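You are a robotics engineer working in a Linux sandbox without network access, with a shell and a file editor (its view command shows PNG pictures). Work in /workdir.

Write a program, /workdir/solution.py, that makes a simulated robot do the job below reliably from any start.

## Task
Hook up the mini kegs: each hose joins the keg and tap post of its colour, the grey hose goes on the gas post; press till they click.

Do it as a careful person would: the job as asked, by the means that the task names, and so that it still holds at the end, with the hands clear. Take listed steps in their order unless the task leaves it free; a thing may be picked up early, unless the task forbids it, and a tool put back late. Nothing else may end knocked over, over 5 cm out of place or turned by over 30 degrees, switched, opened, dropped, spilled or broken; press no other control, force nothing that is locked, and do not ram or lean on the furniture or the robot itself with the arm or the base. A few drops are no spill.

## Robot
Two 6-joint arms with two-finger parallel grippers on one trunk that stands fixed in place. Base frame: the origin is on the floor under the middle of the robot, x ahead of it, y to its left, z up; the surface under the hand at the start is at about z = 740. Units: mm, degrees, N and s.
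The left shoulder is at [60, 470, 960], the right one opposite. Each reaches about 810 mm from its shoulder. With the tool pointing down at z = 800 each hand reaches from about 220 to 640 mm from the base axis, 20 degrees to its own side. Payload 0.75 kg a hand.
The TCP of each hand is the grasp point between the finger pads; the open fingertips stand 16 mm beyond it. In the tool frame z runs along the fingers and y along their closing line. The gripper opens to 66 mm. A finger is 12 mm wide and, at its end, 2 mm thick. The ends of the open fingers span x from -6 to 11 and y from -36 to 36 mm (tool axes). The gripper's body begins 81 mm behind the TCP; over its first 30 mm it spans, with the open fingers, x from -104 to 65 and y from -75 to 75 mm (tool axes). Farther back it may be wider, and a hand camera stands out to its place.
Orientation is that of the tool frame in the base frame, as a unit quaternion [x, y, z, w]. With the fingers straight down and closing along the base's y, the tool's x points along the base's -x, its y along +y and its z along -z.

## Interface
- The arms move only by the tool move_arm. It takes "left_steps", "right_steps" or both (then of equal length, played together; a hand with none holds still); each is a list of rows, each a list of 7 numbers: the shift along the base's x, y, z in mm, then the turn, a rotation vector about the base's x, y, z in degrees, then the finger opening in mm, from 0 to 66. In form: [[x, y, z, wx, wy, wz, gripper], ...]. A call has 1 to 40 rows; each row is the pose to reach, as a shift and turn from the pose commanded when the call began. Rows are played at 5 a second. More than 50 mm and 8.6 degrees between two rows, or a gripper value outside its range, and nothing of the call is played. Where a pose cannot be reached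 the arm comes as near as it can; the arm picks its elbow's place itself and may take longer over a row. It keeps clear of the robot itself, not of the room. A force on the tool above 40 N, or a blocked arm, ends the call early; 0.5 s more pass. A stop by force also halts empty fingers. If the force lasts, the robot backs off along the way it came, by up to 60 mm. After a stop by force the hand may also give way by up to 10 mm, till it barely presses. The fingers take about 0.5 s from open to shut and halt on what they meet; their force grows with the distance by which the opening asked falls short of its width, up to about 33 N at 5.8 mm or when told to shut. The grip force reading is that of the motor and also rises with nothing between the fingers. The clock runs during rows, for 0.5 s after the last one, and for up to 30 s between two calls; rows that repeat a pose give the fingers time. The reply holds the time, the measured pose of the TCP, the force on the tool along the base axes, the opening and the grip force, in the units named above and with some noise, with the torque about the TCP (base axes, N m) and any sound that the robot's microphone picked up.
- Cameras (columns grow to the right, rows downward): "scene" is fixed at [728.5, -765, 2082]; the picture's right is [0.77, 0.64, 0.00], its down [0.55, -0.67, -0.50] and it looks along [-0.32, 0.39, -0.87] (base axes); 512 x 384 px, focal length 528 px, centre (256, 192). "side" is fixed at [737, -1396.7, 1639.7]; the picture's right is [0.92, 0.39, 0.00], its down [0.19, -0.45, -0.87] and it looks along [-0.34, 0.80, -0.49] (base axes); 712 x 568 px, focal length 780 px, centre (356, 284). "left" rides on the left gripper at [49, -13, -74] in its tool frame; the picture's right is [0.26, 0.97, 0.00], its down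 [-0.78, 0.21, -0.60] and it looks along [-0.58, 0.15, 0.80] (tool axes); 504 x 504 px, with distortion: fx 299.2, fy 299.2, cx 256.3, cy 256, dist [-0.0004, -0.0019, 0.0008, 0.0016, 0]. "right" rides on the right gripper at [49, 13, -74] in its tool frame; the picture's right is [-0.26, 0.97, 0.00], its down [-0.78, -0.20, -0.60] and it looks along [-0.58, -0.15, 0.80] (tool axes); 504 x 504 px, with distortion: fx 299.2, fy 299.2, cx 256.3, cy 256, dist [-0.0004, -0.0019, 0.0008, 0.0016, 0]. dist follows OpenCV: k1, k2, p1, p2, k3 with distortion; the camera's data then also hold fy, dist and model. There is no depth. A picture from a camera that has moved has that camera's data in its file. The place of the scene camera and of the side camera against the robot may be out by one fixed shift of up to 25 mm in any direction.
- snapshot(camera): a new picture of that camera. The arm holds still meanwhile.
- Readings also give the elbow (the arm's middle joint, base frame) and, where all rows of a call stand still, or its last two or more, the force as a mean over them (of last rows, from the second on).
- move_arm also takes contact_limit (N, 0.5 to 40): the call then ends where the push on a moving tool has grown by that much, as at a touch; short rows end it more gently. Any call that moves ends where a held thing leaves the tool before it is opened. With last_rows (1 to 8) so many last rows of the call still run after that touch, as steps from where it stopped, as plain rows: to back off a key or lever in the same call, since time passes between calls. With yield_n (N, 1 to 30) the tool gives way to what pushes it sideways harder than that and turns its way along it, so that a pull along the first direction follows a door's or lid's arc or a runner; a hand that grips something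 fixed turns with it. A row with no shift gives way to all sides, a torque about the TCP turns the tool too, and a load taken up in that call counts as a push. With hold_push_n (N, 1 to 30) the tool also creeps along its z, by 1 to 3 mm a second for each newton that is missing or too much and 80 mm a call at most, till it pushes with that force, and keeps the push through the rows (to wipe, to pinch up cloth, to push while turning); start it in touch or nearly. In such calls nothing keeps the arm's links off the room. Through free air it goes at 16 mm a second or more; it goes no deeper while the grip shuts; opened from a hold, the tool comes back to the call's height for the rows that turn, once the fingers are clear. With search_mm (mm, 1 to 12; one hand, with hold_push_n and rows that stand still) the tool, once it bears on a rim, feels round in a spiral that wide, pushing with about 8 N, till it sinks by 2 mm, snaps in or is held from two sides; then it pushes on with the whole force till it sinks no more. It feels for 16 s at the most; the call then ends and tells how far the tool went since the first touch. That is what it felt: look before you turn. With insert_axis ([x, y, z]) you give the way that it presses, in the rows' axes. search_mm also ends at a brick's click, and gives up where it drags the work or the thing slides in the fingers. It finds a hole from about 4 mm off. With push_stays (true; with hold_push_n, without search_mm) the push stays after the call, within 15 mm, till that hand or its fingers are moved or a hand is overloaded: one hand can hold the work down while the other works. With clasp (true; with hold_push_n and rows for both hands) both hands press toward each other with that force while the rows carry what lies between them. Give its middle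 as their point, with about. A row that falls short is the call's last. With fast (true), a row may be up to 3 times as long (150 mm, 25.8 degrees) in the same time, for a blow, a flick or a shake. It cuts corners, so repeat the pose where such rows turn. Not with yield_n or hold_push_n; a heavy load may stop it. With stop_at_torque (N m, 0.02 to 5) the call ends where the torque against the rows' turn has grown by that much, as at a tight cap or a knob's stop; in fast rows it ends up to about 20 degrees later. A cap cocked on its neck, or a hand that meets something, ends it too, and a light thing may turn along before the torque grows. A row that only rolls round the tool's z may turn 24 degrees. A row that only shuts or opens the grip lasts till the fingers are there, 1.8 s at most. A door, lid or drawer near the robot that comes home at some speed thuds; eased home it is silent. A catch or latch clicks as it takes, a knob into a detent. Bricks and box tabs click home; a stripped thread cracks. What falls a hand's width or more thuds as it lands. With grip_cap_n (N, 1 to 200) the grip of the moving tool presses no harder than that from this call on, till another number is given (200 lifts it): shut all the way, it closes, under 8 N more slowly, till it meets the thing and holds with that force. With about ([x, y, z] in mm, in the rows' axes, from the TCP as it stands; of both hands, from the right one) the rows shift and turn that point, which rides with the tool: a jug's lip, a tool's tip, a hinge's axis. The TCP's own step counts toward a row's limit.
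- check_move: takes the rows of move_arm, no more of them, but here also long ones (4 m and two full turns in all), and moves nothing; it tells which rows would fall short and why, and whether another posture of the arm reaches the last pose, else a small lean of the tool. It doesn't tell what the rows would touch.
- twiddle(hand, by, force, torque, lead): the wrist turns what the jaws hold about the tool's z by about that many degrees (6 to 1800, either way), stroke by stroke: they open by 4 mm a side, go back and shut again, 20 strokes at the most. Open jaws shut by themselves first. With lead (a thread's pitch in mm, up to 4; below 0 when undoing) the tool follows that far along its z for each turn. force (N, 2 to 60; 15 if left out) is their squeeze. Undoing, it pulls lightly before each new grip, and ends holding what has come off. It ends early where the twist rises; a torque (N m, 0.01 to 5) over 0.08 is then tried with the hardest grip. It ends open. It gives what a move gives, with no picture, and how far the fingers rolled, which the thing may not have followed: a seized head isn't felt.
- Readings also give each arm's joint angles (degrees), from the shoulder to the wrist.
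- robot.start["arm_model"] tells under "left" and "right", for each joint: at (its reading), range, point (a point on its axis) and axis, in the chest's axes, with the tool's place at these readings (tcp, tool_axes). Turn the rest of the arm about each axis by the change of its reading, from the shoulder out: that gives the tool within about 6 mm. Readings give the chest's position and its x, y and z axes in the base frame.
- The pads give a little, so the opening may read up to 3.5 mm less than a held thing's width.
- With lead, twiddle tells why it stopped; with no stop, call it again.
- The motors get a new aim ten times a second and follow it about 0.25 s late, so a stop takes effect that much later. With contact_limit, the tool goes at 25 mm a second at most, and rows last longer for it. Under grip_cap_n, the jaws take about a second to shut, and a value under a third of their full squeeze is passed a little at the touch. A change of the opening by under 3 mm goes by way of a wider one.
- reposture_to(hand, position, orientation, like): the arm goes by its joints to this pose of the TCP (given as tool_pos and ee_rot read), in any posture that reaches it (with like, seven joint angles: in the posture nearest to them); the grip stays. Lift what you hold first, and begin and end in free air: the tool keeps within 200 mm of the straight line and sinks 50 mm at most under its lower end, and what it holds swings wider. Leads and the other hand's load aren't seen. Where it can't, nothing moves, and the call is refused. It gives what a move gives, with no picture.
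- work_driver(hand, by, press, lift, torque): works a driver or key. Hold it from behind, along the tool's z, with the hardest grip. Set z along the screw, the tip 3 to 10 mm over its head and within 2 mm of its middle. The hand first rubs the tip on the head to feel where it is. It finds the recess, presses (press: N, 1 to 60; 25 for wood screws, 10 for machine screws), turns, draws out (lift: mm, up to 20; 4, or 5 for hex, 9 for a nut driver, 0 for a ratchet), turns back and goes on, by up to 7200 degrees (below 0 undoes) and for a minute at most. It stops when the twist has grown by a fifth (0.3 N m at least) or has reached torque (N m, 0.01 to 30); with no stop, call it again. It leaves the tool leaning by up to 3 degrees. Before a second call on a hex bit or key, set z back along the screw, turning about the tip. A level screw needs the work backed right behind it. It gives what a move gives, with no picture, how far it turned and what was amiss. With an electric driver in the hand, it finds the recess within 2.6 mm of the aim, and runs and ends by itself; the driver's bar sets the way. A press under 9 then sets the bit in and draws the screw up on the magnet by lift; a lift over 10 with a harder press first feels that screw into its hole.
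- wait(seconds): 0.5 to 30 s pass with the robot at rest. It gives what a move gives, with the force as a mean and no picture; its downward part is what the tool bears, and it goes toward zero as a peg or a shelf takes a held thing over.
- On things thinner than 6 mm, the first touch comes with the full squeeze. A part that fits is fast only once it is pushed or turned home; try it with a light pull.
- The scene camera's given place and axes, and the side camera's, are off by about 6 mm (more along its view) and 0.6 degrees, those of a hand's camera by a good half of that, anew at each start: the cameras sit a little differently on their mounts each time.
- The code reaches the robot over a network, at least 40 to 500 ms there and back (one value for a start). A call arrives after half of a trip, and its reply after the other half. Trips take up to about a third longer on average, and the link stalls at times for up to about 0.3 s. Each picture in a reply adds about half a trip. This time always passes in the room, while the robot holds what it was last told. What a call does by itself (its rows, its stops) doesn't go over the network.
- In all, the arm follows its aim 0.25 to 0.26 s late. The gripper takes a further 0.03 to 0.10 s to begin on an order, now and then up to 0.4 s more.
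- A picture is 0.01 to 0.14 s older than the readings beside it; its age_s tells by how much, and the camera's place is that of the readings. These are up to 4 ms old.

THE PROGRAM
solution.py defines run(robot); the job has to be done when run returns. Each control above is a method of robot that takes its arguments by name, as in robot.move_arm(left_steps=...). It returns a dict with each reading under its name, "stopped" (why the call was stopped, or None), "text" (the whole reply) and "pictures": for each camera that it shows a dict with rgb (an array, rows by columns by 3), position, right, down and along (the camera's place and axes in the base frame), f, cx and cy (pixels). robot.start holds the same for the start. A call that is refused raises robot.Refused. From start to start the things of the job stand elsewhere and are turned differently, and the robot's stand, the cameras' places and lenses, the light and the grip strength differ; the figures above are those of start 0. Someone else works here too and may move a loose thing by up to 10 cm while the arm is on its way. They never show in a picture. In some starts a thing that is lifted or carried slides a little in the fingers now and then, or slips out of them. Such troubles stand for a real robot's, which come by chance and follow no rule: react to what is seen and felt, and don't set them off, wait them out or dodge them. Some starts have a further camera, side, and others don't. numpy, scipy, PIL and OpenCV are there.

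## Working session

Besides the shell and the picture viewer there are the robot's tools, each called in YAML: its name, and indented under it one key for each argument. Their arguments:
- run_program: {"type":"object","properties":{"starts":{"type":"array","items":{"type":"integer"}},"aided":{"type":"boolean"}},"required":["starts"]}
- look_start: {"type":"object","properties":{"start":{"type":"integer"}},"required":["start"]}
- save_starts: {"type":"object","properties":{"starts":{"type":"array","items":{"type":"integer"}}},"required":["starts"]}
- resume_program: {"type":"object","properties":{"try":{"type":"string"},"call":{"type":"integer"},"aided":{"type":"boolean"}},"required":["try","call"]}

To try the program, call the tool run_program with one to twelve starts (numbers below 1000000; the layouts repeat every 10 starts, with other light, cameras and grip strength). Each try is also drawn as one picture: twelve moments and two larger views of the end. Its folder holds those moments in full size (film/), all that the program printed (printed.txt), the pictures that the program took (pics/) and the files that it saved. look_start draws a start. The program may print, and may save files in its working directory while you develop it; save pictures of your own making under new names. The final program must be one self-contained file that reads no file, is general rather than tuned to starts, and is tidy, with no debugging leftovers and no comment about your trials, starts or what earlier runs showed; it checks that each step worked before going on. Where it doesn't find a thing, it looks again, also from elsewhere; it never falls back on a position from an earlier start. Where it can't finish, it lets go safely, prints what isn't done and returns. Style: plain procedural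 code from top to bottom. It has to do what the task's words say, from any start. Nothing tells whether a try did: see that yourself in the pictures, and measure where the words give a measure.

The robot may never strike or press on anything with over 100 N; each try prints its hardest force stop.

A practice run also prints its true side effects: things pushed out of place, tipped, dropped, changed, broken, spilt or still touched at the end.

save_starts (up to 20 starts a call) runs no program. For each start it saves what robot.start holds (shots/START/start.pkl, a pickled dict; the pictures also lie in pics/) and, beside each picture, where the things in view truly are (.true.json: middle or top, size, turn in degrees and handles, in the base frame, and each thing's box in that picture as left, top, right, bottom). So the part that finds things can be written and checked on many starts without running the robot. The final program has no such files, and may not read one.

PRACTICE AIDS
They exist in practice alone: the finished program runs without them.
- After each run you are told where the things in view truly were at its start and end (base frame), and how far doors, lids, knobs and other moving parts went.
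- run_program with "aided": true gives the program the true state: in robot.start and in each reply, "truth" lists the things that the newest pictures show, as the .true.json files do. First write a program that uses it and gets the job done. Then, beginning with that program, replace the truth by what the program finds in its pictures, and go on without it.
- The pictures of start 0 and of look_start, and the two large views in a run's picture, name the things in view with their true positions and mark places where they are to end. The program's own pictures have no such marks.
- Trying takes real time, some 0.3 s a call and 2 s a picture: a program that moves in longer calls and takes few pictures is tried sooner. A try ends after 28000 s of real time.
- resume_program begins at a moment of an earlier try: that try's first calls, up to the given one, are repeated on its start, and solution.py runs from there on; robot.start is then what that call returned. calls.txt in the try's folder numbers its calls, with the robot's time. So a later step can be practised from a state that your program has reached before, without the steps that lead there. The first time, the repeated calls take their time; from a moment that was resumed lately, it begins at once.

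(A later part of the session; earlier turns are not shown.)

```bash
cd /workdir; cat src/p5_plan.py
```

```text
# ---------------------------------------------------------------- keeping clear
# A solid is a box with a rounded rim: its middle, its axes, its half sizes and the radius added around its z.

def rod(foot, axis, length, radius):
    return np.array([*(foot + axis * length / 2), *across(axis)[0], *across(axis)[1], *axis, 0, 0, length / 2, radius])


def block(centre, axes, half):
    return np.array([*centre, *axes.T.ravel(), half[0] - 8, half[1] - 8, half[2], 8])


def clearances(points, solids):
    """The distance of each point from the nearest of some solids; below zero where it lies within one."""
    axes = solids[:, 3:12].reshape(-1, 3, 3)
    local = np.abs(axes @ points.T - axes @ solids[:, :3, None]) - solids[:, 12:15, None]
    side = np.sqrt(np.maximum(local[:, 0], 0) ** 2 + np.maximum(local[:, 1], 0) ** 2) - solids[:, 15:]
    outside = np.sqrt(np.maximum(side, 0) ** 2 + np.maximum(local[:, 2], 0) ** 2)
    return np.min(outside + np.minimum(np.maximum(side, local[:, 2]), 0), axis=0)


def clearance(points, solids):
    return clearances(points, solids).min()


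def row_axes(posts):
    """Level axes of the row of posts: away from the robot, from the taps to the kegs, up."""
    return rot_z(heading(posts['keg', 'blue'] - posts['tap', 'grey']) - 90)


def fixed_solids(posts):
    """Kegs, manifold, posts and gas bottle, placed by the posts, and the robot's own platform."""
    axes, flat = row_axes(posts), np.array([1, 1, 0])
    taps = np.array([place for (kind, _), place in posts.items() if kind == 'tap']) * flat + TABLE * UP
    kegs = np.array([place for (kind, _), place in posts.items() if kind == 'keg']) * flat + TABLE * UP
    length = np.ptp(taps @ axes[:, 1]) / 2 + 42
    bottle = posts['tap', 'grey'] * flat + TABLE * UP + axes @ [47, -116, 0]
    return np.array([block(taps.mean(0) + 35 * UP, axes, (25, length, 35)), rod(bottle, UP, 125, 38), rod(bottle, UP, 215, 24),
                     block([0, 0, TABLE + 115], np.eye(3), (205, 600, 28))]
                    + [rod(keg, UP, height, radius) for keg in kegs for height, radius in ((118, 56), (135, 46), (166, 33))]
                    + [rod(place - 15 * UP, UP, 15, RING[2]) for place in posts.values()]
                    + [rod(place, UP, NIPPLE[1], NIPPLE[2]) for place in posts.values()])


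def plug_solids(plug):
    """A plug's barb with the start of its hose, its collar and its body."""
    return np.array([rod(plug['place'] + BARB_HEIGHT * plug['axis'], plug['barb'], 40, 4),
                     rod(plug['place'], plug['axis'], COLLAR[1], COLLAR[2]), rod(plug['place'], plug['axis'], CAP[1], BODY[2])])


def curtains(work):
    """Solids that fill the room in front of the row in which the hoses of connected plugs hang."""
    front, solids = -row_axes(work['posts'])[:, 0], []
    for colour in COLOURS:
        tops = [plug['place'] + CAP[1] * UP for plug in work['seated'].values() if plug['colour'] == colour]
        for top in np.linspace(tops[0], tops[-1], 5 * len(tops) - 4) if tops else ():
            solids.append(rod(top + 90 * front, -UP, top[2] - TABLE, 75))
    return np.array(solids)


def box_points(low, high, step=22.0):
    grid = np.stack(np.meshgrid(*[np.linspace(a, b, int((b - a) / step) + 2) for a, b in zip(low, high)]), -1).reshape(-1, 3)
    return grid[np.any((grid == low) | (grid == high), axis=1)]


def finger_points(opening):
    corners = np.array([finger_corners(side, opening, length)[1] for side in (-1, 1) for length in (0, 5, 11, 18, 26, 36, 48, 62, 78)])
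    return np.concatenate([corners, (corners + corners[:, [1, 0, 3, 2]])[:, ::2] / 2], 1).reshape(-1, 3)


# The hand behind its fingers: rail, camera, bracket and motor.
HAND = np.concatenate([box_points((-20, -75, -100), (20, 75, -75)), box_points((40, -32, -95), (62, 32, -72)),
                       box_points((-104, -30, -140), (-45, 30, -100), 35), box_points((-40, -30, -200), (25, 30, -110), 45)])
OPENING = 45.0
FINGERS = finger_points(OPENING)


def arm_points(arm, q, pose):
    """Points on the hand behind its fingers and on the underside of the forearm."""
    wrist = pose[0] - arm['tool'] * pose[1][:, 2]
    elbow = arm['shoulder'] + arm['upper'] * (rot_z(arm['sign'] * q[0]) @ rot_y(q[1] + arm['crank']))[:, 2]
    return np.concatenate([pose[0] + HAND @ pose[1].T, np.linspace(wrist, elbow, 10)[:7] - 35 * UP])


def retreat(pose, distance):
    """The pose from which the fingers come down on a plug, and to which they leave it."""
    return pose[0] + distance * unit(UP - pose[1][:, 2]), pose[1]


def draw_back(pose):
    """The shift that gets flat fingers out from under a hose before they rise."""
    return -90 * ramp(pose[1][2, 2], -0.55, -0.35) * pose[1][:, 2]


def pose_cost(arm, pose, solids):
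    """How awkward it is to bring the open fingers to a pose; infinite if out of reach or if anything is in the way."""
    joints, above = joints_for(arm, pose), joints_for(arm, retreat(pose, 60))
    if joints is None or above is None:
        return np.inf
    body, fingers = arm_points(arm, joints, pose), pose[0] + FINGERS @ pose[1].T
    lift = retreat(pose, 1)[0] - pose[0]
    near = solids[np.linalg.norm(solids[:, :2] - pose[0][:2], axis=1) < 330]
    room = min(body[:, 2].min() - TABLE, clearance(np.concatenate([body, body + 55 * lift + draw_back(pose)]), solids))
    tight = clearance(np.concatenate([fingers, fingers + 20 * lift, fingers + 45 * lift]), near) if len(near) else 99
    low = fingers[:, 2].min() - TABLE
    if room < 5 or tight < 1 or low < 0.5:
        return np.inf
    bend = min(joints[2], above[2]) - arm['crank']
    return (3 * ramp(room, 22, 5) ** 2 + 3 * ramp(tight, 9, 1) ** 2 + ramp(low, 5, 0) + 2 * ramp(bend, 45, 16) ** 2
            + ramp(joints[4], 35, 14) + 0.5 * ramp(abs(joints[5]), 90, 170) + 1.5 * ramp(abs(joints[3]), 35, 150))


# ---------------------------------------------------------------- choosing what to do

# Ways to hold a plug: how far above its mouth, the lean of the fingers against its axis, and what that costs.
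HOLDS = [(27, -20, 0.5), (26, 0, 0.0), (27, 15, 0.0), (27, 30, 0.2), (26, 45, 0.5), (25, 58, 1.2),
         (9, 45, 2.0), (8, 55, 2.2), (7, 70, 2.6), (7, 90, 3.0), (7, -90, 3.5), (7, -70, 3.5), (8, -55, 3.5), (9, -45, 3.5)]
SIDE_TILTS = [(0, 0.0), (-12, 0.7), (12, 0.7), (-24, 2.2), (24, 2.2)]
STAND_COST, FETCH_COST = 3.0, 9.0
HOSE_LENGTH, GAS_HOSE_LENGTH = 595.0, 335.0


def is_upright(plug):
    return plug['axis'][2] > 0.8


def grasp_pose(plug, grasp):
    """The tool pose of a grasp, and how the plug then sits in the tool frame."""
    height, lean, azimuth, side = grasp
    first = plug['barb'] if is_upright(plug) else unit(plug['axis'] * plug['axis'][2] - UP)
    frame = np.array([first, np.cross(plug['axis'], first), plug['axis']]).T @ rot_z(azimuth)
    level = frame @ rot_y(180 - lean)
    axes = turn(frame[:, 0] * side) @ level
    held = dict(colour=plug['colour'], axis=level.T @ plug['axis'], barb=level.T @ plug['barb'], lead=plug['lead'],
                width=2 * (BODY if height > COLLAR[1] else COLLAR)[2])
    held['place'] = PAD - height * held['axis']
    return (plug['place'] + (height + abs(side) / 8) * plug['axis'] - axes @ PAD, axes), held


def failures(work, pose):
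    """The cost of trying a grasp where one has failed, all the more in the same way."""
    return sum(2.0 + 2 * (np.trace(pose[1].T @ axes) > 2.8) for place, axes in work['failed'] if np.linalg.norm(pose[0] - place) < 25)


def grasp_cost(work, plug, pose, held):
    """A grasp should leave the barb free, catch no hose, and differ from those that have failed."""
    if pose[1][2, 2] > -0.4:
        return np.inf
    shut = FINGERS - np.sign(FINGERS) * [0, (OPENING - held['width']) / 2, 0]
    coming = FINGERS + 12 * (retreat(pose, 1)[0] - pose[0]) @ pose[1]
    room = clearance(np.concatenate([shut, (shut + FINGERS) / 2, FINGERS, coming]), plug_solids(held)[:1])
    x, y, back = np.abs((plug['cloud'] - pose[0]) @ pose[1] - [3, 0, 19]).T
    level = ((plug['cloud'] - pose[0]) @ pose[1][:, 2] < 19) & (x < 7 + 0.27 * back) & (y > held['width'] / 2 - 2)
    pinched, pushed = np.sum(level & (y < OPENING / 2 + 1)), np.sum(level & (y < OPENING / 2 + 3 + 0.44 * back))
    cost = 2 * ramp(room, 8, 0) ** 2 + 2 * ramp(pinched, 1, 20) + 0.7 * ramp(pushed, 1, 30) + failures(work, pose)
    return cost if room > 0.5 else np.inf


def spin(arm, pose):
    """The heading of the fingers' closing line, counted on through whole turns of the wrist."""
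    q = inverse(arm, pose)
    rough = 90 + arm['sign'] * (q[0] - q[5])
    return rough + wrap(heading(pose[1][:, 1]) - rough)


def hose_winding(work, plug, arm, pose):
    """How an upright plug's hose is wound round it, for a hand that takes it at a pose."""
    anchor = np.mean([plug['hose'][-1], *other_ends(work, plug)], axis=0)
    wound = bearings(plug, np.vstack([plug['hose'], anchor]))[-1]
    return (anchor, heading(anchor - plug['place']), wound + spin(arm, pose)) if is_upright(plug) else None


def winding_cost(held, spot, spun):
    """A hose that gets wound round its plug comes under the mouth."""
    if held['winding'] is None:
        return 0.0
    anchor, bearing, wound = held['winding']
    wound += wrap(heading(anchor - spot) - bearing) - spun
    return 4 * ramp(abs(wound - 0.6 * held['lead']), 80, 200) + 3 * ramp(abs(wound), 150, 220)


def upright_pose(held, spot, azimuth):
    """The tool pose that stands a held plug on a spot with its barb towards `azimuth`."""
    axes = rot_z(azimuth) @ np.array([held['barb'], np.cross(held['axis'], held['barb']), held['axis']])
    return spot - axes @ held['place'], axes


def obstacles(work, without=None):
    plugs = [plug for plug in [*work['plugs'], *work['seated'].values()] if plug is not without]
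    return np.concatenate([work['fixed'], *map(plug_solids, plugs)])


def without_post(solids, post):
    return solids[(np.linalg.norm(solids[:, :2] - post[:2], axis=1) > 8) | (solids[:, 2] < post[2] - 12)]


def barb_cost(work, key, azimuth, lead):
    """A hose should leave its post to the front and keep off the free posts; a plug that it tows should hang in front."""
    ends, ahead = work['posts'][key] + np.array([50 * towards(azimuth), 55 * towards(azimuth + lead)]), row_axes(work['posts'])[:, 0]
    free = [place for other, place in work['posts'].items() if other != key and other not in work['seated']]
    return (1.2 * ramp(towards(azimuth + 0.6 * lead) @ ahead, -1, 0.8) ** 1.5
            + (abs(wrap(azimuth + work['towed'][key][1] - heading(-ahead))) / 18 if key in work['towed'] else 0)
            + sum(2 * ramp(np.linalg.norm((ends - place)[:, :2], axis=1).min(), 55, 25) for place in free))


def best_seat(work, arm, held, key, memo):
    """The cost of the best way to put a held plug on a post, and the barb's azimuth for it."""
    post, axes = work['posts'][key], upright_pose(held, UP, 0)[1]
    offset, hold = heading(axes[:, 1]), (arm['hand'], *np.round([*held['place'], *held['axis']], 2))
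    if hold not in memo:
        solids = without_post(obstacles(work), post)
        poses = {way: upright_pose(held, post, way - offset) for way in range(0, 360, 15)}
        memo[hold] = [(way, cost + 5 * ramp(axes[2, 2], -0.55, 0) + 0.6 * ramp(axes[2, 2], -0.85, -0.7), spin(arm, pose))
                      for way, pose in poses.items() if (cost := pose_cost(arm, pose, solids)) < np.inf]
    return min([(cost + barb_cost(work, key, way - offset, held['lead']) + winding_cost(held, post, spun), way - offset)
                for way, cost, spun in memo[hold]], default=(np.inf, 0))


def post_for(work, plug):
    """The post that a loose plug belongs on: of a hose's two plugs, the one further along the row goes to the keg."""
    free = [key for key in work['posts'] if key[1] == plug['colour'] and key not in work['seated']]
    twins = [other for other in work['plugs'] if other['colour'] == plug['colour'] and other is not plug]
    if len(free) == 2 and twins:
        return 'keg' if (middle(plug) - middle(twins[0])) @ row_axes(work['posts'])[:, 1] > 0 else 'tap', plug['colour']
    return min(free, key=lambda key: np.linalg.norm(work['posts'][key] - middle(plug)))


def other_ends(work, plug):
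    """The middle of the plug at the other end of a plug's hose, in a list that is empty if there is none."""
    return [middle(other) for other in [*work['plugs'], *work['seated'].values()]
            if other['colour'] == plug['colour'] and other is not plug]


def drag_cost(ends, spot):
    """The cost of taking a plug so far that its hose drags the other end along."""
    return sum(4 * ramp(np.linalg.norm(end - spot), 470, 620) for end in ends)


def hose_ends(work, colour, loose):
    """Where the ends of a hose are while only these plugs are still loose."""
    ends = {key: place for key, place in work['posts'].items() if key[1] == colour}
    return ends | {post_for(work, plug): middle(plug) for plug in loose if plug['colour'] == colour}


def covering(work, plug, loose, spot):
    """How surely a plug's hose sweeps or covers a spot when the plug goes to its post, from 0 to 1."""
    key = post_for(work, plug)
    post, ends = work['posts'][key], hose_ends(work, plug['colour'], loose)
    last = sum(other['colour'] == plug['colour'] for other in loose) == 1
    slack = HOSE_LENGTH - max(np.linalg.norm(end - post) for other, end in ends.items() if other != key) if last else 0
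    swept = np.array([post, *ends.values()], np.float32)[:, :2].copy()
    return ramp(cv2.pointPolygonTest(swept, (float(spot[0]), float(spot[1])), True) + 0.2 * slack, -50, 0)


def order_costs(work, loose, memo):
    """For each loose plug, the least that the hoses disturb each other in all if it is the next to be connected."""
    state = tuple(map(id, loose))
    if state not in memo:
        memo[state] = []
        for plug in loose:
            key, others = post_for(work, plug), [other for other in loose if other['colour'] != plug['colour']]
            ends = [end for other, end in hose_ends(work, plug['colour'], loose).items() if other != key]
            hoses = [spot for colour in {other['colour'] for other in others}
                     for spot in np.linspace(*hose_ends(work, colour, loose).values(), 5)[1:4]]
            memo[state].append(sum(3 * covering(work, plug, loose, middle(other)) for other in others)
                               + sum(0.3 * covering(work, plug, loose, spot) for spot in hoses) + drag_cost(ends, work['posts'][key])
                               + min(order_costs(work, [other for other in loose if other is not plug], memo), default=0))
    return memo[state]


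def in_the_way(work, spot):
    """How surely one of the drink hoses will sweep or cover a spot."""
    loose = [plug for plug in work['plugs'] if plug['colour'] != 'grey']
    return max([covering(work, plug, state, spot) for plug in loose for state in (loose, [plug])], default=0)


def nearer_arm(work, spot):
    return min(work['arms'].values(), key=lambda arm: np.linalg.norm(arm['shoulder'] - spot))


def free_spots(work, plug, key):
    """Open places on the table where a plug can be stood for a better grasp, best first, each with its cost."""
    post, axes = work['posts'][key], row_axes(work['posts'])
    spots = (post * [1, 1, 0] + TABLE * UP) + level_grid((-190, -120), (-300, 301), 0, 20).reshape(-1, 3) @ axes.T
    others = [other for other in work['plugs'] if other is not plug]
    hoses = sum(level_colours(plug['views'], (spots + 3 * UP + 12 * towards(angle))[None].astype(np.float32))[0].max(1)
                for angle in range(0, 360, 45))
    costs = [np.linalg.norm(spot - plug['place']) / 200 + np.linalg.norm((spot - post)[:2]) / 300 + drag_cost(other_ends(work, plug), spot)
             + sum(6 * ramp(np.linalg.norm((middle(other) + 15 * other['barb'] - spot)[:2]), 95, 45) for other in others)
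             + (6 * in_the_way(work, spot) if plug['colour'] == 'grey' else 0) + 3 * ramp(spot[0], 345, 300)
             + 4 * ramp(np.linalg.norm(spot - nearer_arm(work, post)['shoulder']), 540, 700)
             for spot in spots] + np.minimum(hoses, 1.5)
    return [(costs[k], spots[k]) for k in np.argsort(costs)[[0, 2, 5, 9, 14, 20, 30, 45]]]


def in_room(held, pose):
    """A held plug in the base frame, for a given tool pose."""
    return dict(held, place=pose[0] + pose[1] @ held['place'], axis=pose[1] @ held['axis'], barb=pose[1] @ held['barb'])


def best_stand(work, arm, held, plug, key, spots):
    """The cost and the tool pose of the best way to put a held plug down: upright if it can be, else lying."""
    solids, best = obstacles(work, plug), (np.inf, None)
    shoulder = nearer_arm(work, work['posts'][key])['shoulder']
    lean = np.degrees(np.arctan2(-held['axis'][0], -held['axis'][2]))
    for cost, spot in spots:
        inward = heading(unit(shoulder - spot) - 0.5 * row_axes(work['posts'])[:, 0])
        ways = [(extra, upright_pose(held, spot + 2 * UP, inward + change))
                for change, extra in ((0, 0), (-30, 0.3), (30, 0.3), (180, 1), (-60, 1.2), (60, 1.2), (150, 1.4), (210, 1.4))]
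        for change in (0, -35, 35, -70, 70):
            axes = leaning(inward + change + 180 * (lean < 0), np.clip(lean - np.copysign(90, lean), -25, 35))
            lying = in_room(held, (np.zeros(3), axes))
            lowest = min(underside(lying['place'], lying['axis']), (FINGERS @ axes.T)[:, 2].min() - 3)
            ways.append((9 + abs(change) / 50, (spot + (2 - lowest) * UP, axes)))
        for extra, pose in ways:
            if cost + extra < best[0] and (total := cost + extra + pose_cost(arm, pose, solids)) < best[0]:
                best = min(best, (total + winding_cost(held, spot, spin(arm, pose)), pose), key=lambda way: way[0])
    return best


def ways_to_take(work, plug, limit):
    """All grasps of a plug that cost less than `limit`, the cheapest first."""
    solids, picks = obstacles(work, plug), []
    for height, lean, base in HOLDS:
        for side, extra in SIDE_TILTS if is_upright(plug) and height > COLLAR[1] else SIDE_TILTS[:1]:
            for azimuth in range(0, 360, 15) if base + extra < limit else ():
                grasp = (height, lean, azimuth, side)
                pose, held = grasp_pose(plug, grasp)
                own = base + extra + grasp_cost(work, plug, pose, held)
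                for arm in work['arms'].values():
                    if own < limit and (cost := own + pose_cost(arm, pose, solids)) < limit:
                        picks.append(dict(cost=cost, arm=arm, grasp=grasp, pose=pose, plug=plug,
                                          held=dict(held, winding=hose_winding(work, plug, arm, pose))))
    return sorted(picks, key=lambda pick: pick['cost'])


def hose_grasps(work, plug):
    """Ways to grip a plug's hose, the cheapest first: the cost, the arm, the pose, and where the plug will then dangle."""
    solids, hose, picks = obstacles(work), plug['hose'], []
    maps = [hose_maps(view, work['plugs']) for view in plug['views']]
    beside = box_points((-2, -22, 0), (8, 22, 14), 6.0)
    for k in range(3, min(len(hose) - 2, 45), 3):
        along, length = unit(hose[k - 2] - hose[k + 2]), plug.get('hidden', 0) + 34 + 6 * k
        for axes in [leaning(azimuth, lean) for azimuth in range(0, 360, 20) for lean in (-15, 0, 20, 40)]:
            if abs(along @ axes[:, 1]) < 0.3 and abs(along @ axes[:, 2]) < 0.8:
                place = hose[k] - axes @ [3, 0, 5]
                rise = max(0, TABLE + 0.8 - (place + FINGERS @ axes.T)[:, 2].min())
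                pose = (place + rise * UP, axes)
                for arm in work['arms'].values():
                    if (cost := pose_cost(arm, pose, solids)) < np.inf:
                        others = np.delete(hose_scores(plug['views'], maps, pose[0] + beside @ axes.T), COLOURS.index(plug['colour']), 1)
                        cost += length / 80 + 2 * ramp(rise, 6, 11) + 3 * ramp(others.max(), 0.6, 0.85) + failures(work, pose)
                        picks.append((cost, arm, pose, 0.6 * min(length, 110) * along * [1, 1, 0] - 0.5 * length * UP))
    return sorted(picks, key=lambda pick: pick[0])


def plan_fetch(work, plug, limit):
    """The cheapest job under `limit` that lifts a plug to the open table by its hose; else None."""
    key, best = post_for(work, plug), None
    extra = FETCH_COST + 3 * work['fetched'].count(key)
    picks = hose_grasps(work, plug)[:30:2] if extra < limit else []
    spots = free_spots(work, plug, key) if picks else []
    for cost, arm, (place, axes), dangle in picks:
        wanted = max(place[2], plug['place'][2] + 40) - 2 * dangle[2] + 60 * ramp(plug['place'][0] - work['posts'][key][0], -70, -20)
        for own, spot in spots:
            last = spot - dangle * [1, 1, 0.6] + 20 * UP
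            for top in np.linspace(wanted, max(place[2], last[2]) + 30, 5):
                way = np.linspace(place, last, 3) * [1, 1, 0] + top * UP
                total = extra + cost + own / 2 + (wanted - top) / 60
                if total < limit and (total := total + max(pose_cost(arm, (stop, axes), work['fixed']) for stop in [*way, last])) < limit:
                    best, limit = dict(kind='fetch', key=key, plug=plug, arm=arm, pose=(place, axes), cost=total,
                                       top=top, last=last, dangle=dangle), total
    return best


def plan_plug(work, plug, limit, may_seat):
    """The cheapest job under `limit` that takes a plug to its post, or to a better place on the table; else None."""
    key, picks, memo, best = post_for(work, plug), ways_to_take(work, plug, limit), {}, None
    for pick in picks if may_seat else ():
        if pick['cost'] < limit and (cost := pick['cost'] + best_seat(work, pick['arm'], pick['held'], key, memo)[0]) < limit:
            best, limit = dict(pick, kind='seat', key=key, cost=cost), cost
    extra = STAND_COST + 2 * work['stood'].count(key)
    picks = [pick for pick in picks if pick['cost'] + extra < limit]
    spots = free_spots(work, plug, key) if picks else []
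    for pick in picks[:6] + picks[6:60:4]:
        if pick['cost'] + extra < limit:
            cost = pick['cost'] + extra + 0.5 * best_stand(work, pick['arm'], pick['held'], plug, key, spots)[0]
            if cost < limit:
                best, limit = dict(pick, kind='stand', key=key, cost=cost), cost
    return plan_fetch(work, plug, limit) or best


def wedged_hoses(work):
    """Each plug whose hose is caught in another plug, that plug, and the hose's point there: its number, offset and heading."""
    for plug in work['plugs']:
        for other in work['plugs']:
            offsets = plug['hose'] - other['place']
            gaps = np.linalg.norm(offsets[:, :2], axis=1) + 99 * (np.abs(offsets[:, 2] - 28) > 23)
            k = np.argmin(gaps)
            if other['colour'] != plug['colour'] and is_upright(other) and gaps[k] < 11 and k < len(offsets) - 4:
                yield plug, other, k, offsets[k], heading(offsets[k + 4] - offsets[max(k - 4, 0)])


def untangling_slides(work):
    """Slides over the table that would free a hose which is wedged in the top of another plug: both plugs, a shift and a cost."""
    for plug, other, k, offset, along in wedged_hoses(work):
        for angle in (-120, -90, -60, 60, 90, 120) if offset[2] > BARB_HEIGHT and k > 1 else ():
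            way, aslant = towards(along + angle), abs(np.sin(np.radians(angle)))
            yield plug, other, way * (55 + 0.9 * k) / aslant, 3 * (1 - aslant) - 0.1 * offset @ way


def plan_slide(work):
    """The cheapest job that frees a wedged hose; None if there is none, or no way to do it."""
    best, limit, picks = None, 14.0, {}
    for plug, other, change, cost in untangling_slides(work):
        key, solids = post_for(work, plug), obstacles(work, plug)
        shape = np.vstack([rims(plug['place'], plug['axis'], COLLAR)[::5], rims(plug['place'], plug['axis'], BODY)[::5], plug['hose'][:1]])
        cost += sum(2 * ramp(clearance(shape + share * change, solids), 10, -8) for share in (0.35, 0.7, 1.0))
        cost += 6 * ramp(plug['place'][0] + change[0], 300, 250) + 5 * work['slid'].count(key)
        if cost < limit and id(plug) not in picks:
            picks[id(plug)] = [pick for pick in ways_to_take(work, plug, 8) if pick['grasp'][0] > COLLAR[1]][:60]
        for pick in picks.get(id(plug), ()):
            goal = (pick['pose'][0] + change + 3 * UP, pick['pose'][1])
            if cost + pick['cost'] < limit and (total := cost + pick['cost'] + pose_cost(pick['arm'], goal, solids)) < limit:
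                best, limit = dict(pick, kind='slide', key=key, cost=total, change=change, frees=post_for(work, other)), total
    return best


def choose_job(work):
    """What to do next: first a plug that tows another by its hose, then that one, else the one whose hose disturbs least."""
    for plug, other, _, _, along in wedged_hoses(work):
        way = heading(0.5 * unit(middle(plug) - middle(other)) - towards(along))
        work['towed'][post_for(work, other)] = (post_for(work, plug), way - heading(other['barb']))
    first = {towed if key in work['seated'] else key for key, (towed, _) in work['towed'].items()}
    drinks = [plug for plug in work['plugs'] if plug['colour'] != 'grey']
    costs, queue = order_costs(work, drinks, {}), []
    urgent = any(post_for(work, plug) in first for plug in drinks)
    for cost, plug in zip(costs, drinks):
        key = post_for(work, plug)
        rank = 2 * (cost - min(costs)) + 3 * work['refused'].count(key) - 6 * (not is_upright(plug))
        queue.append((rank + 12 * (urgent and key not in first), plug, True))
    for plug in work['plugs']:
        if plug['colour'] == 'grey':
            # The gas is connected last, but its plug may have to be set aside early.
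            queue.append((42.0, plug, True))
            crowded = in_the_way(work, middle(plug)) > 0.6 or any(gap(plug, other) < 60 for other in drinks)
            if crowded and not (urgent and work['stood']):
                queue.append((-7.0, plug, False))
    best, limit = None, 82.0
    for rank, plug, may_seat in sorted(queue, key=lambda entry: entry[0]):
        job = plan_plug(work, plug, limit - rank, may_seat) if rank < limit else None
        if job:
            best, limit = job, rank + job['cost']
    return best
```

```bash
cd /workdir; sed -n 1,330p src/p6_act.py
```

```text
# ---------------------------------------------------------------- moving about

PARK = (320, 440, 1020, 0, 0)
SAFE_HEIGHT = TABLE + 245


def leg_cost(arm, first, last, held, around):
    """The cost of a move by the joints: its length, and how far it nears things, sweeps low, or stretches or wraps a held hose."""
    floor = TABLE + 110 if held else SAFE_HEIGHT - 15
    tips = FINGERS[::2] if held is None else np.concatenate([FINGERS[::2], rims(held['place'], held['axis'], COLLAR)[::6]])
    joints = np.linspace(first, last, 2 + int(np.abs(last - first).max() / 5))
    poses = [forward(arm, q + arm['error'][:6]) for q in joints]
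    shapes = [np.concatenate([arm_points(arm, q, pose)[::2], pose[0] + tips @ pose[1].T]) for q, pose in zip(joints, poses)]
    cost, stretch = np.abs(last - first).max() / 150, 0.0
    for k, ((place, axes), points) in enumerate(zip(poses[1:], shapes[1:])):
        room, step = min(clearance(points, around['solids']), points[:, 2].min() - TABLE), place - poses[k][0]
        cost += (np.linalg.norm(step) + 10) / 300 * (1 + 60 * ramp(room, 28, -10) ** 2) + 5 * (room < 0)
        cost += np.linalg.norm(step[:2]) / 40 * ramp(place[2], floor, floor - 90)
        cost += sum(np.linalg.norm(step) / 40 * ramp(np.linalg.norm(place - spot), 110, 30) for spot in around['snags'])
        if held and len(around['curtains']):
            cost += np.max(np.linalg.norm((points - shapes[k])[:, :2], axis=1) * (clearances(points, around['curtains']) < 0)) / 60
        if held:
            cost += abs(step[2]) / 200 + 2 * ramp(axes[2] @ held['barb'], 0.2, 0.7) * ramp(axes[2, 2], -0.85, -0.6)
            stretch = max([stretch] + [np.linalg.norm(place + 35 * axes @ held['barb'] - end) for end in around['ends']])
    return cost + 4 * ramp(stretch, 500, 700)


def lifted(arm, pose, height):
    """Joints for a pose raised to a height, and drawn in as far as the arm needs for that."""
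    inward = unit((arm['shoulder'] - pose[0]) * [1, 1, 0])
    for back in range(0, 200, 30):
        q = joints_for(arm, (pose[0] + max(height - pose[0][2], 0) * UP + back * inward, pose[1]))
        if q is not None:
            return q
    return None


def route(work, arm, goal, held):
    """The joint angles through which a hand gets to a true pose by the clearest of a few ways."""
    last, ahead = joints_for(arm, goal), row_axes(work['posts'])[:, 0]
    around = dict(solids=obstacles(work), curtains=curtains(work), snags=work['snags'][-3:], ends=other_ends(work, held) if held else [])

    def cost(first, last):
        return leg_cost(arm, first, last, held, around)

    def stops(pose):
        low = pose[0][2] + 45 if held else SAFE_HEIGHT
        front = (pose[0] - ahead * np.clip(pose[0][0] - 330, 0, 80), pose[1])
        ways = [(pose, low), (pose, SAFE_HEIGHT + 65), (front, pose[0][2] if held else low), (front, SAFE_HEIGHT + 65)]
        if held and low < SAFE_HEIGHT - 70:
            ways.append((pose, SAFE_HEIGHT - 30))
        if held and pose[1][2, 2] > -0.75:
            ways.append(((front[0], pose[1] @ rot_y(0.8 * heading(-pose[1][2, ::-2]))), pose[0][2] + 30))
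        return [q for way in ways if (q := lifted(arm, *way)) is not None]

    outs = [(0.0, [])] + [(0.3 + cost(arm['joints'], q), [q]) for q in stops(tool_pose(arm))]
    ins = [(0.0, [])] + [(0.3 + cost(q, last), [q]) for q in stops(goal)]
    best = (np.inf, [])
    for known, out, into in sorted([(a + b, out, into) for a, out in outs for b, into in ins], key=lambda way: way[0]):
        if known < best[0]:
            best = min(best, (known + cost((out or [arm['joints']])[0], (into or [last])[0]), out + into), key=lambda way: way[0])
    return best[1] + [last]


def back_out(work, arm, path):
    """Go back slowly along a path from where the hand was stopped, which undoes what it has run into."""
    place, axes = arm['read']
    reached = np.argmin([np.linalg.norm(pose[0] - place) + 3 * np.linalg.norm(turn_vector(pose[1] @ axes.T)) for pose in path])
    way = [arm['command']]
    for pose in path[max(reached - 1, 0)::-1]:
        way += straight(way[-1], pose, 13.0)
    play(work['robot'], work['arms'], {arm['hand']: way[1:]})


def is_stuck(work):
    return any(arm['stops'] > 9 for arm in work['arms'].values())


def travel(work, arm, goal, held=None, may_shed=True):
    """Take a hand to a true pose; tells whether it got there."""
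    if is_stuck(work) or joints_for(arm, goal) is None:
        return False
    if np.linalg.norm(arm['command'][0] - arm['read'][0]) > 30:
        arm['command'] = arm['read']
    path = [arm['command']] + by_joints(arm, route(work, arm, goal, held), 25.0 if held else 36.0)
    stopped = play(work['robot'], work['arms'], {arm['hand']: path[1:]})['stopped']
    if not stopped:
        arm.update(stops=max(arm['stops'] - 0.1, 0), snags=0)
        return np.linalg.norm(tool_pose(arm)[0] - goal[0]) < 35
    if 'force' in stopped or 'blocked' in stopped:
        arm.update(stops=arm['stops'] + 1, snags=arm['snags'] + 1)
        work['snags'].append(tool_pose(arm)[0])
        back_out(work, arm, path)
        if may_shed and arm['snags'] > 1 and not holds(arm):
            shed_hose(work, arm)
    return False


def make_room(work, arm=None):
    """Park every hand but the one that is to work."""
    for other in work['arms'].values():
        if other is not arm and np.linalg.norm(tool_pose(other)[0] - mirrored(other, *PARK)[0]) > 60:
            travel(work, other, mirrored(other, *PARK))


def shed_hose(work, arm):
    """Tip each end of a snagged hand's rail down in turn, so that a hose that has caught on it slides off."""
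    spot = np.array([work['posts']['tap', 'red'][0] - 140, tool_pose(arm)[0][1], TABLE + 180])
    for tip in (-75, 75, 0):
        poses = [(spot, leaning(azimuth, 0) @ turn([tip, 0, 0])) for azimuth in range(0, 360, 20)]
        ways = [(cost + np.abs(joints_for(arm, pose) - arm['joints']).max() / 60, pose) for pose in poses
                if (cost := pose_cost(arm, pose, obstacles(work))) < np.inf]
        if ways and travel(work, arm, min(ways, key=lambda way: way[0])[1], may_shed=False):
            for change in (-40, 40, -40, 40):
                shift(work, arm, change * tool_pose(arm)[1][:, 0], 40.0)
    arm['snags'] = 0


def settle(work, arm, goal, within, tries):
    """Steer till the tool is within a level and a vertical distance of a pose; returns how far it is off."""
    for _ in range(tries):
        reply = steer(work['robot'], work['arms'], arm, goal)
        miss = goal[0] - tool_pose(arm)[0]
        if reply is None or reply['stopped']:
            return np.inf
        if np.linalg.norm(miss[:2]) < within[0] and abs(miss[2]) < within[1]:
            break
    return np.linalg.norm(miss)


def shift(work, arm, change, step=20.0):
    goal = (arm['command'][0] + change, arm['command'][1])
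    return play(work['robot'], work['arms'], {arm['hand']: straight(arm['command'], goal, step)})


def set_grip(work, arm, opening):
    arm['grip'] = opening
    play(work['robot'], work['arms'], {arm['hand']: [arm['command']] * 3})


def let_go(work, arm):
    """Open the fingers and draw them clear."""
    set_grip(work, arm, OPENING)
    back = (arm['command'][0] + draw_back(tool_pose(arm)), arm['command'][1])
    play(work['robot'], work['arms'], {arm['hand']: straight(arm['command'], back, 20.0) + straight(back, retreat(back, 70), 20.0)})


def holds(arm):
    return arm['grip'] == 0 and arm['opening'] > 17


# ---------------------------------------------------------------- keeping track of the plugs

def loose_counts(work):
    counts = {colour: sum(key[1] == colour and key not in work['seated'] for key in work['posts']) for colour in COLOURS}
    return {colour: count for colour, count in counts.items() if count}


def take_stock(work, views, y_range=(-640, 640), heights=(16, 44)):
    """Bring the list of loose plugs up to date; those that the views cannot show, or show no better, stay as they were."""
    counts, known = loose_counts(work), work['plugs']
    solids = np.concatenate([work['fixed'], *map(plug_solids, work['seated'].values())])
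    found = [next((other for other in known if other['colour'] == plug['colour'] and gap(plug, other) < 6), {}) | plug | dict(fresh=False)
             for plug in find_plugs(views, counts, solids, y_range, heights)
             if not any(other['fresh'] and gap(plug, other) < 25 and other['merit'] > plug['merit'] - 0.1 for other in known)]
    kept = [plug for plug in known if all(gap(plug, other) > 25 for other in found if len(other['views']) > 1)
            and (plug['fresh'] or len(seeing(views, middle(plug))) < 2 or not y_range[0] + 30 < plug['place'][1] < y_range[1] - 30)]
    work['plugs'] = []
    for colour, count in counts.items():
        new, old = ([plug for plug in plugs if plug['colour'] == colour] for plugs in (found, kept))
        old.sort(key=lambda plug: -min([gap(plug, other) for other in new], default=0))
        sure = [plug for plug in new if len(plug['views']) > 1 and plug['merit'] > 0.25]
        unsure = [plug for plug in new if all(gap(plug, other) > 45 for other in sure + old)]
        work['plugs'] += (sure + old + unsure)[:count]


def expect(work, plug, left):
    """Note where to look for a plug that has been moved."""
    work['plugs'] = [other for other in work['plugs'] if other is not plug]
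    work['plugs'].append(dict(colour=plug['colour'], place=left['place'], axis=left['axis'], barb=left['barb'], views=[], fresh=False))


def trace_hoses(work, views, plugs):
    """Note how the hoses run at some plugs that the views show well."""
    maps = [hose_maps(view, [*plugs, *work['plugs'], *work['seated'].values()]) for view in views]
    for plug in plugs:
        hose = follow_hose(views, maps, plug['colour'], barb_end(plug), work['fixed'], 240)
        plug.update(hose=hose, lead=bearings(plug, hose)[:11][-1], cloud=hose_cloud(views, maps, middle(plug), work['fixed']), fresh=True)


def view_from(work, arm, camera, spot):
    """A picture of a spot from a given place, if possible with its width along the row; None if the hand cannot get there."""
    ways = []
    for azimuth in range(0, 360, 30):
        axes = leaning(azimuth, 10)
        axes = turn(np.degrees(np.cross(unit(axes @ arm['mount'][1] @ [0, -0.42, 1]), unit(spot - camera)))) @ axes
        pose = (camera - axes @ arm['mount'][0], axes)
        cost = pose_cost(arm, pose, obstacles(work))
        if cost < 3:
            cost += np.abs(joints_for(arm, pose) - arm['joints']).max() / 120 + 4 * (1 + axes[2, 2]) + 2 * abs(axes[0, 1])
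            ways.append((cost, pose))
    if ways and travel(work, arm, min(ways, key=lambda way: way[0])[1]):
        return look(work['robot'], arm)
    return None


def views_around(work, spot):
    """Pictures of a spot from three sides, by the nearer hand."""
    arm = nearer_arm(work, spot)
    make_room(work, arm)
    arm['grip'] = 66.0
    front, row = max(spot[0] - 140, 235), max(place[0] for place in work['posts'].values())
    back, side = min(front + 190, max(row, spot[0] + 50) - 25), np.sign(tool_pose(arm)[0][1] - spot[1] + 1e-6)
    height, views = max(SAFE_HEIGHT + 65, spot[2] + 160), []
    for x, y in ((back, 120 * side), (front, 0), (back, -120 * side)):
        for share in (1.0, 0.7, 0.4):
            view = view_from(work, arm, np.array([spot[0] + share * (x - spot[0]), spot[1] + share * y, height]), spot)
            if view:
                views.append(view)
                break
    return views


def inspect(work, plug):
    """Take a close look at the place of a plug, and at the hoses around it."""
    spot = middle(plug)
    views = views_around(work, spot)
    work['plugs'] = [other for other in work['plugs'] if other is not plug]
    if views:
        take_stock(work, views, (spot[1] - 170, spot[1] + 170), np.arange(16, max(spot[2] - TABLE + 28, 45), 28))
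        found = [other for other in work['plugs'] if set(map(id, other['views'])) & set(map(id, views))]
        trace_hoses(work, views, [other for other in found if gap(other, plug) < 70 or 'hose' not in other])
        for other in found:
            other['fresh'] = gap(other, plug) < 70


def search(work):
    """Look over the whole table again, also for plugs that hang or lie on something; returns the pictures."""
    make_room(work)
    for arm in work['arms'].values():
        arm['grip'] = 66.0
    views = survey(work['robot'], work['arms'])
    for key in [key for key in work['posts'] if key not in work['seated']]:
        check_post(work, key, views)
    take_stock(work, views, heights=(16, 44, 72, 100, 128))
    return views


def strays(work, views):
    """Stand-ins for plugs that do not show, each where its hose goes out of sight when traced from the other end."""
    known, axes = [*work['plugs'], *work['seated'].values()], row_axes(work['posts'])
    for colour, count in loose_counts(work).items():
        if sum(plug['colour'] == colour for plug in work['plugs']) == count:
            continue
        starts = [(barb_end(plug), HOSE_LENGTH) for plug in known if plug['colour'] == colour]
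        if colour == 'grey':
            outlet = work['posts']['tap', 'grey'] * [1, 1, 0] + TABLE * UP + axes @ [-8, -112, 155]
            starts, views = [((outlet, axes @ [-0.6, 0, -0.8]), GAS_HOSE_LENGTH)], views + views_around(work, outlet + axes @ [-30, 10, -70])
        for start, length in starts:
            hose = follow_hose(views, [hose_maps(view, known) for view in views], colour, start, work['fixed'], length)[::-1]
            yield dict(colour=colour, place=hose[0] - 22 * UP, axis=UP, hose=hose, hidden=max(length - 6 * len(hose), 0), views=views)


# ---------------------------------------------------------------- taking a plug and pressing it home

# The force of each push on a plug's cap, and how far it is swayed from its usual side.
CAP_PUSHES = [(10, 0), (16, 0), (20, 0), (22, 0), (22, 70), (23, -70), (24, 0), (24, 140), (25, -140), (25, 0)]


def take(work, job):
    """Close the fingers on a plug; returns how it sits in the hand, or None if the hand has come away empty."""
    arm, plug, grasp = job['arm'], job['plug'], job['grasp']
    make_room(work, arm)
    for other in work['plugs']:
        other['fresh'] = False
    arm['grip'] = OPENING
    if not travel(work, arm, retreat(job['pose'], 62)):
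        return None
    view = look(work['robot'], arm)
    place, axis, quality = fit_plug([view], plug['colour'], plug['place'], plug['axis'], (9, 9, 1.5, 3, 3), 6.0)
    if quality < 0.45:
        return None
    barb = find_barb([view], plug['colour'], place, axis)[0]
    if angle_between(barb, plug['barb']) > 14:
        barb = unit(plug['barb'] - (plug['barb'] @ axis) * axis)
    pose, held = grasp_pose(dict(plug, place=place, axis=axis, barb=barb), grasp)
    there = settle(work, arm, retreat(pose, 32), (2, 5), 3) < 8 and settle(work, arm, pose, (1.5, 1.2), 4) < 4
    if there and arm['opening'] < OPENING + 3:
        reached = tool_pose(arm)
        set_grip(work, arm, 0.0)
        if abs(arm['opening'] - held['width']) < 2.5:
            return job['held'] | held | dict(place=held['place'] + reached[1].T @ (pose[0] - reached[0]) * [1, 0, 1])
    let_go(work, arm)
    return None


def leave(work, arm, held, plug):
    """Let go of a plug that is not on its post, and note where to look for it."""
    left = in_room(held, tool_pose(arm))
    if holds(arm):
        let_go(work, arm)
    else:
        left.update(place=left['place'] * [1, 1, 0] + TABLE * UP, axis=UP)
    expect(work, plug, left)


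def put_down(work, arm, held, plug, key):
    """Bring a held plug down onto an open part of the table; returns how it then sits in the hand."""
    spots = free_spots(work, plug, key)
    for attempt in range(4):
        spot = spots[attempt][1]
        pose = best_stand(work, arm, held, plug, key, spots[attempt:])[1] or (spot + 45 * UP, leaning(heading(spot - arm['shoulder']), 0))
        there = travel(work, arm, (pose[0] + 50 * UP, pose[1]), held)
        if not holds(arm):
            return held
        before, held = held, fit_in_hand(look(work['robot'], arm), held) or held
        if there and angle_between(before['axis'], held['axis']) < 7 or arm['snags'] > 2:
            break
    place, axes = (pose[0] + 50 * UP, pose[1]) if there else tool_pose(arm)
    points = place + np.vstack([FINGERS, HAND, *(rims(held['place'], held['axis'], part) for part in (COLLAR, BODY))]) @ axes.T
    drop = points[:, 2].min() - TABLE
    drop = next((down for down in np.arange(0, drop, 5) if clearance(points - down * UP, work['fixed']) < 2), drop)
    settle(work, arm, (place - (drop - 12) * UP, axes), (3, 4), 2)
    settle(work, arm, (place - drop * UP, axes), (3, 1.5), 2)
    return held


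def slide(work, arm, change):
    """Move a held plug just over the table."""
```

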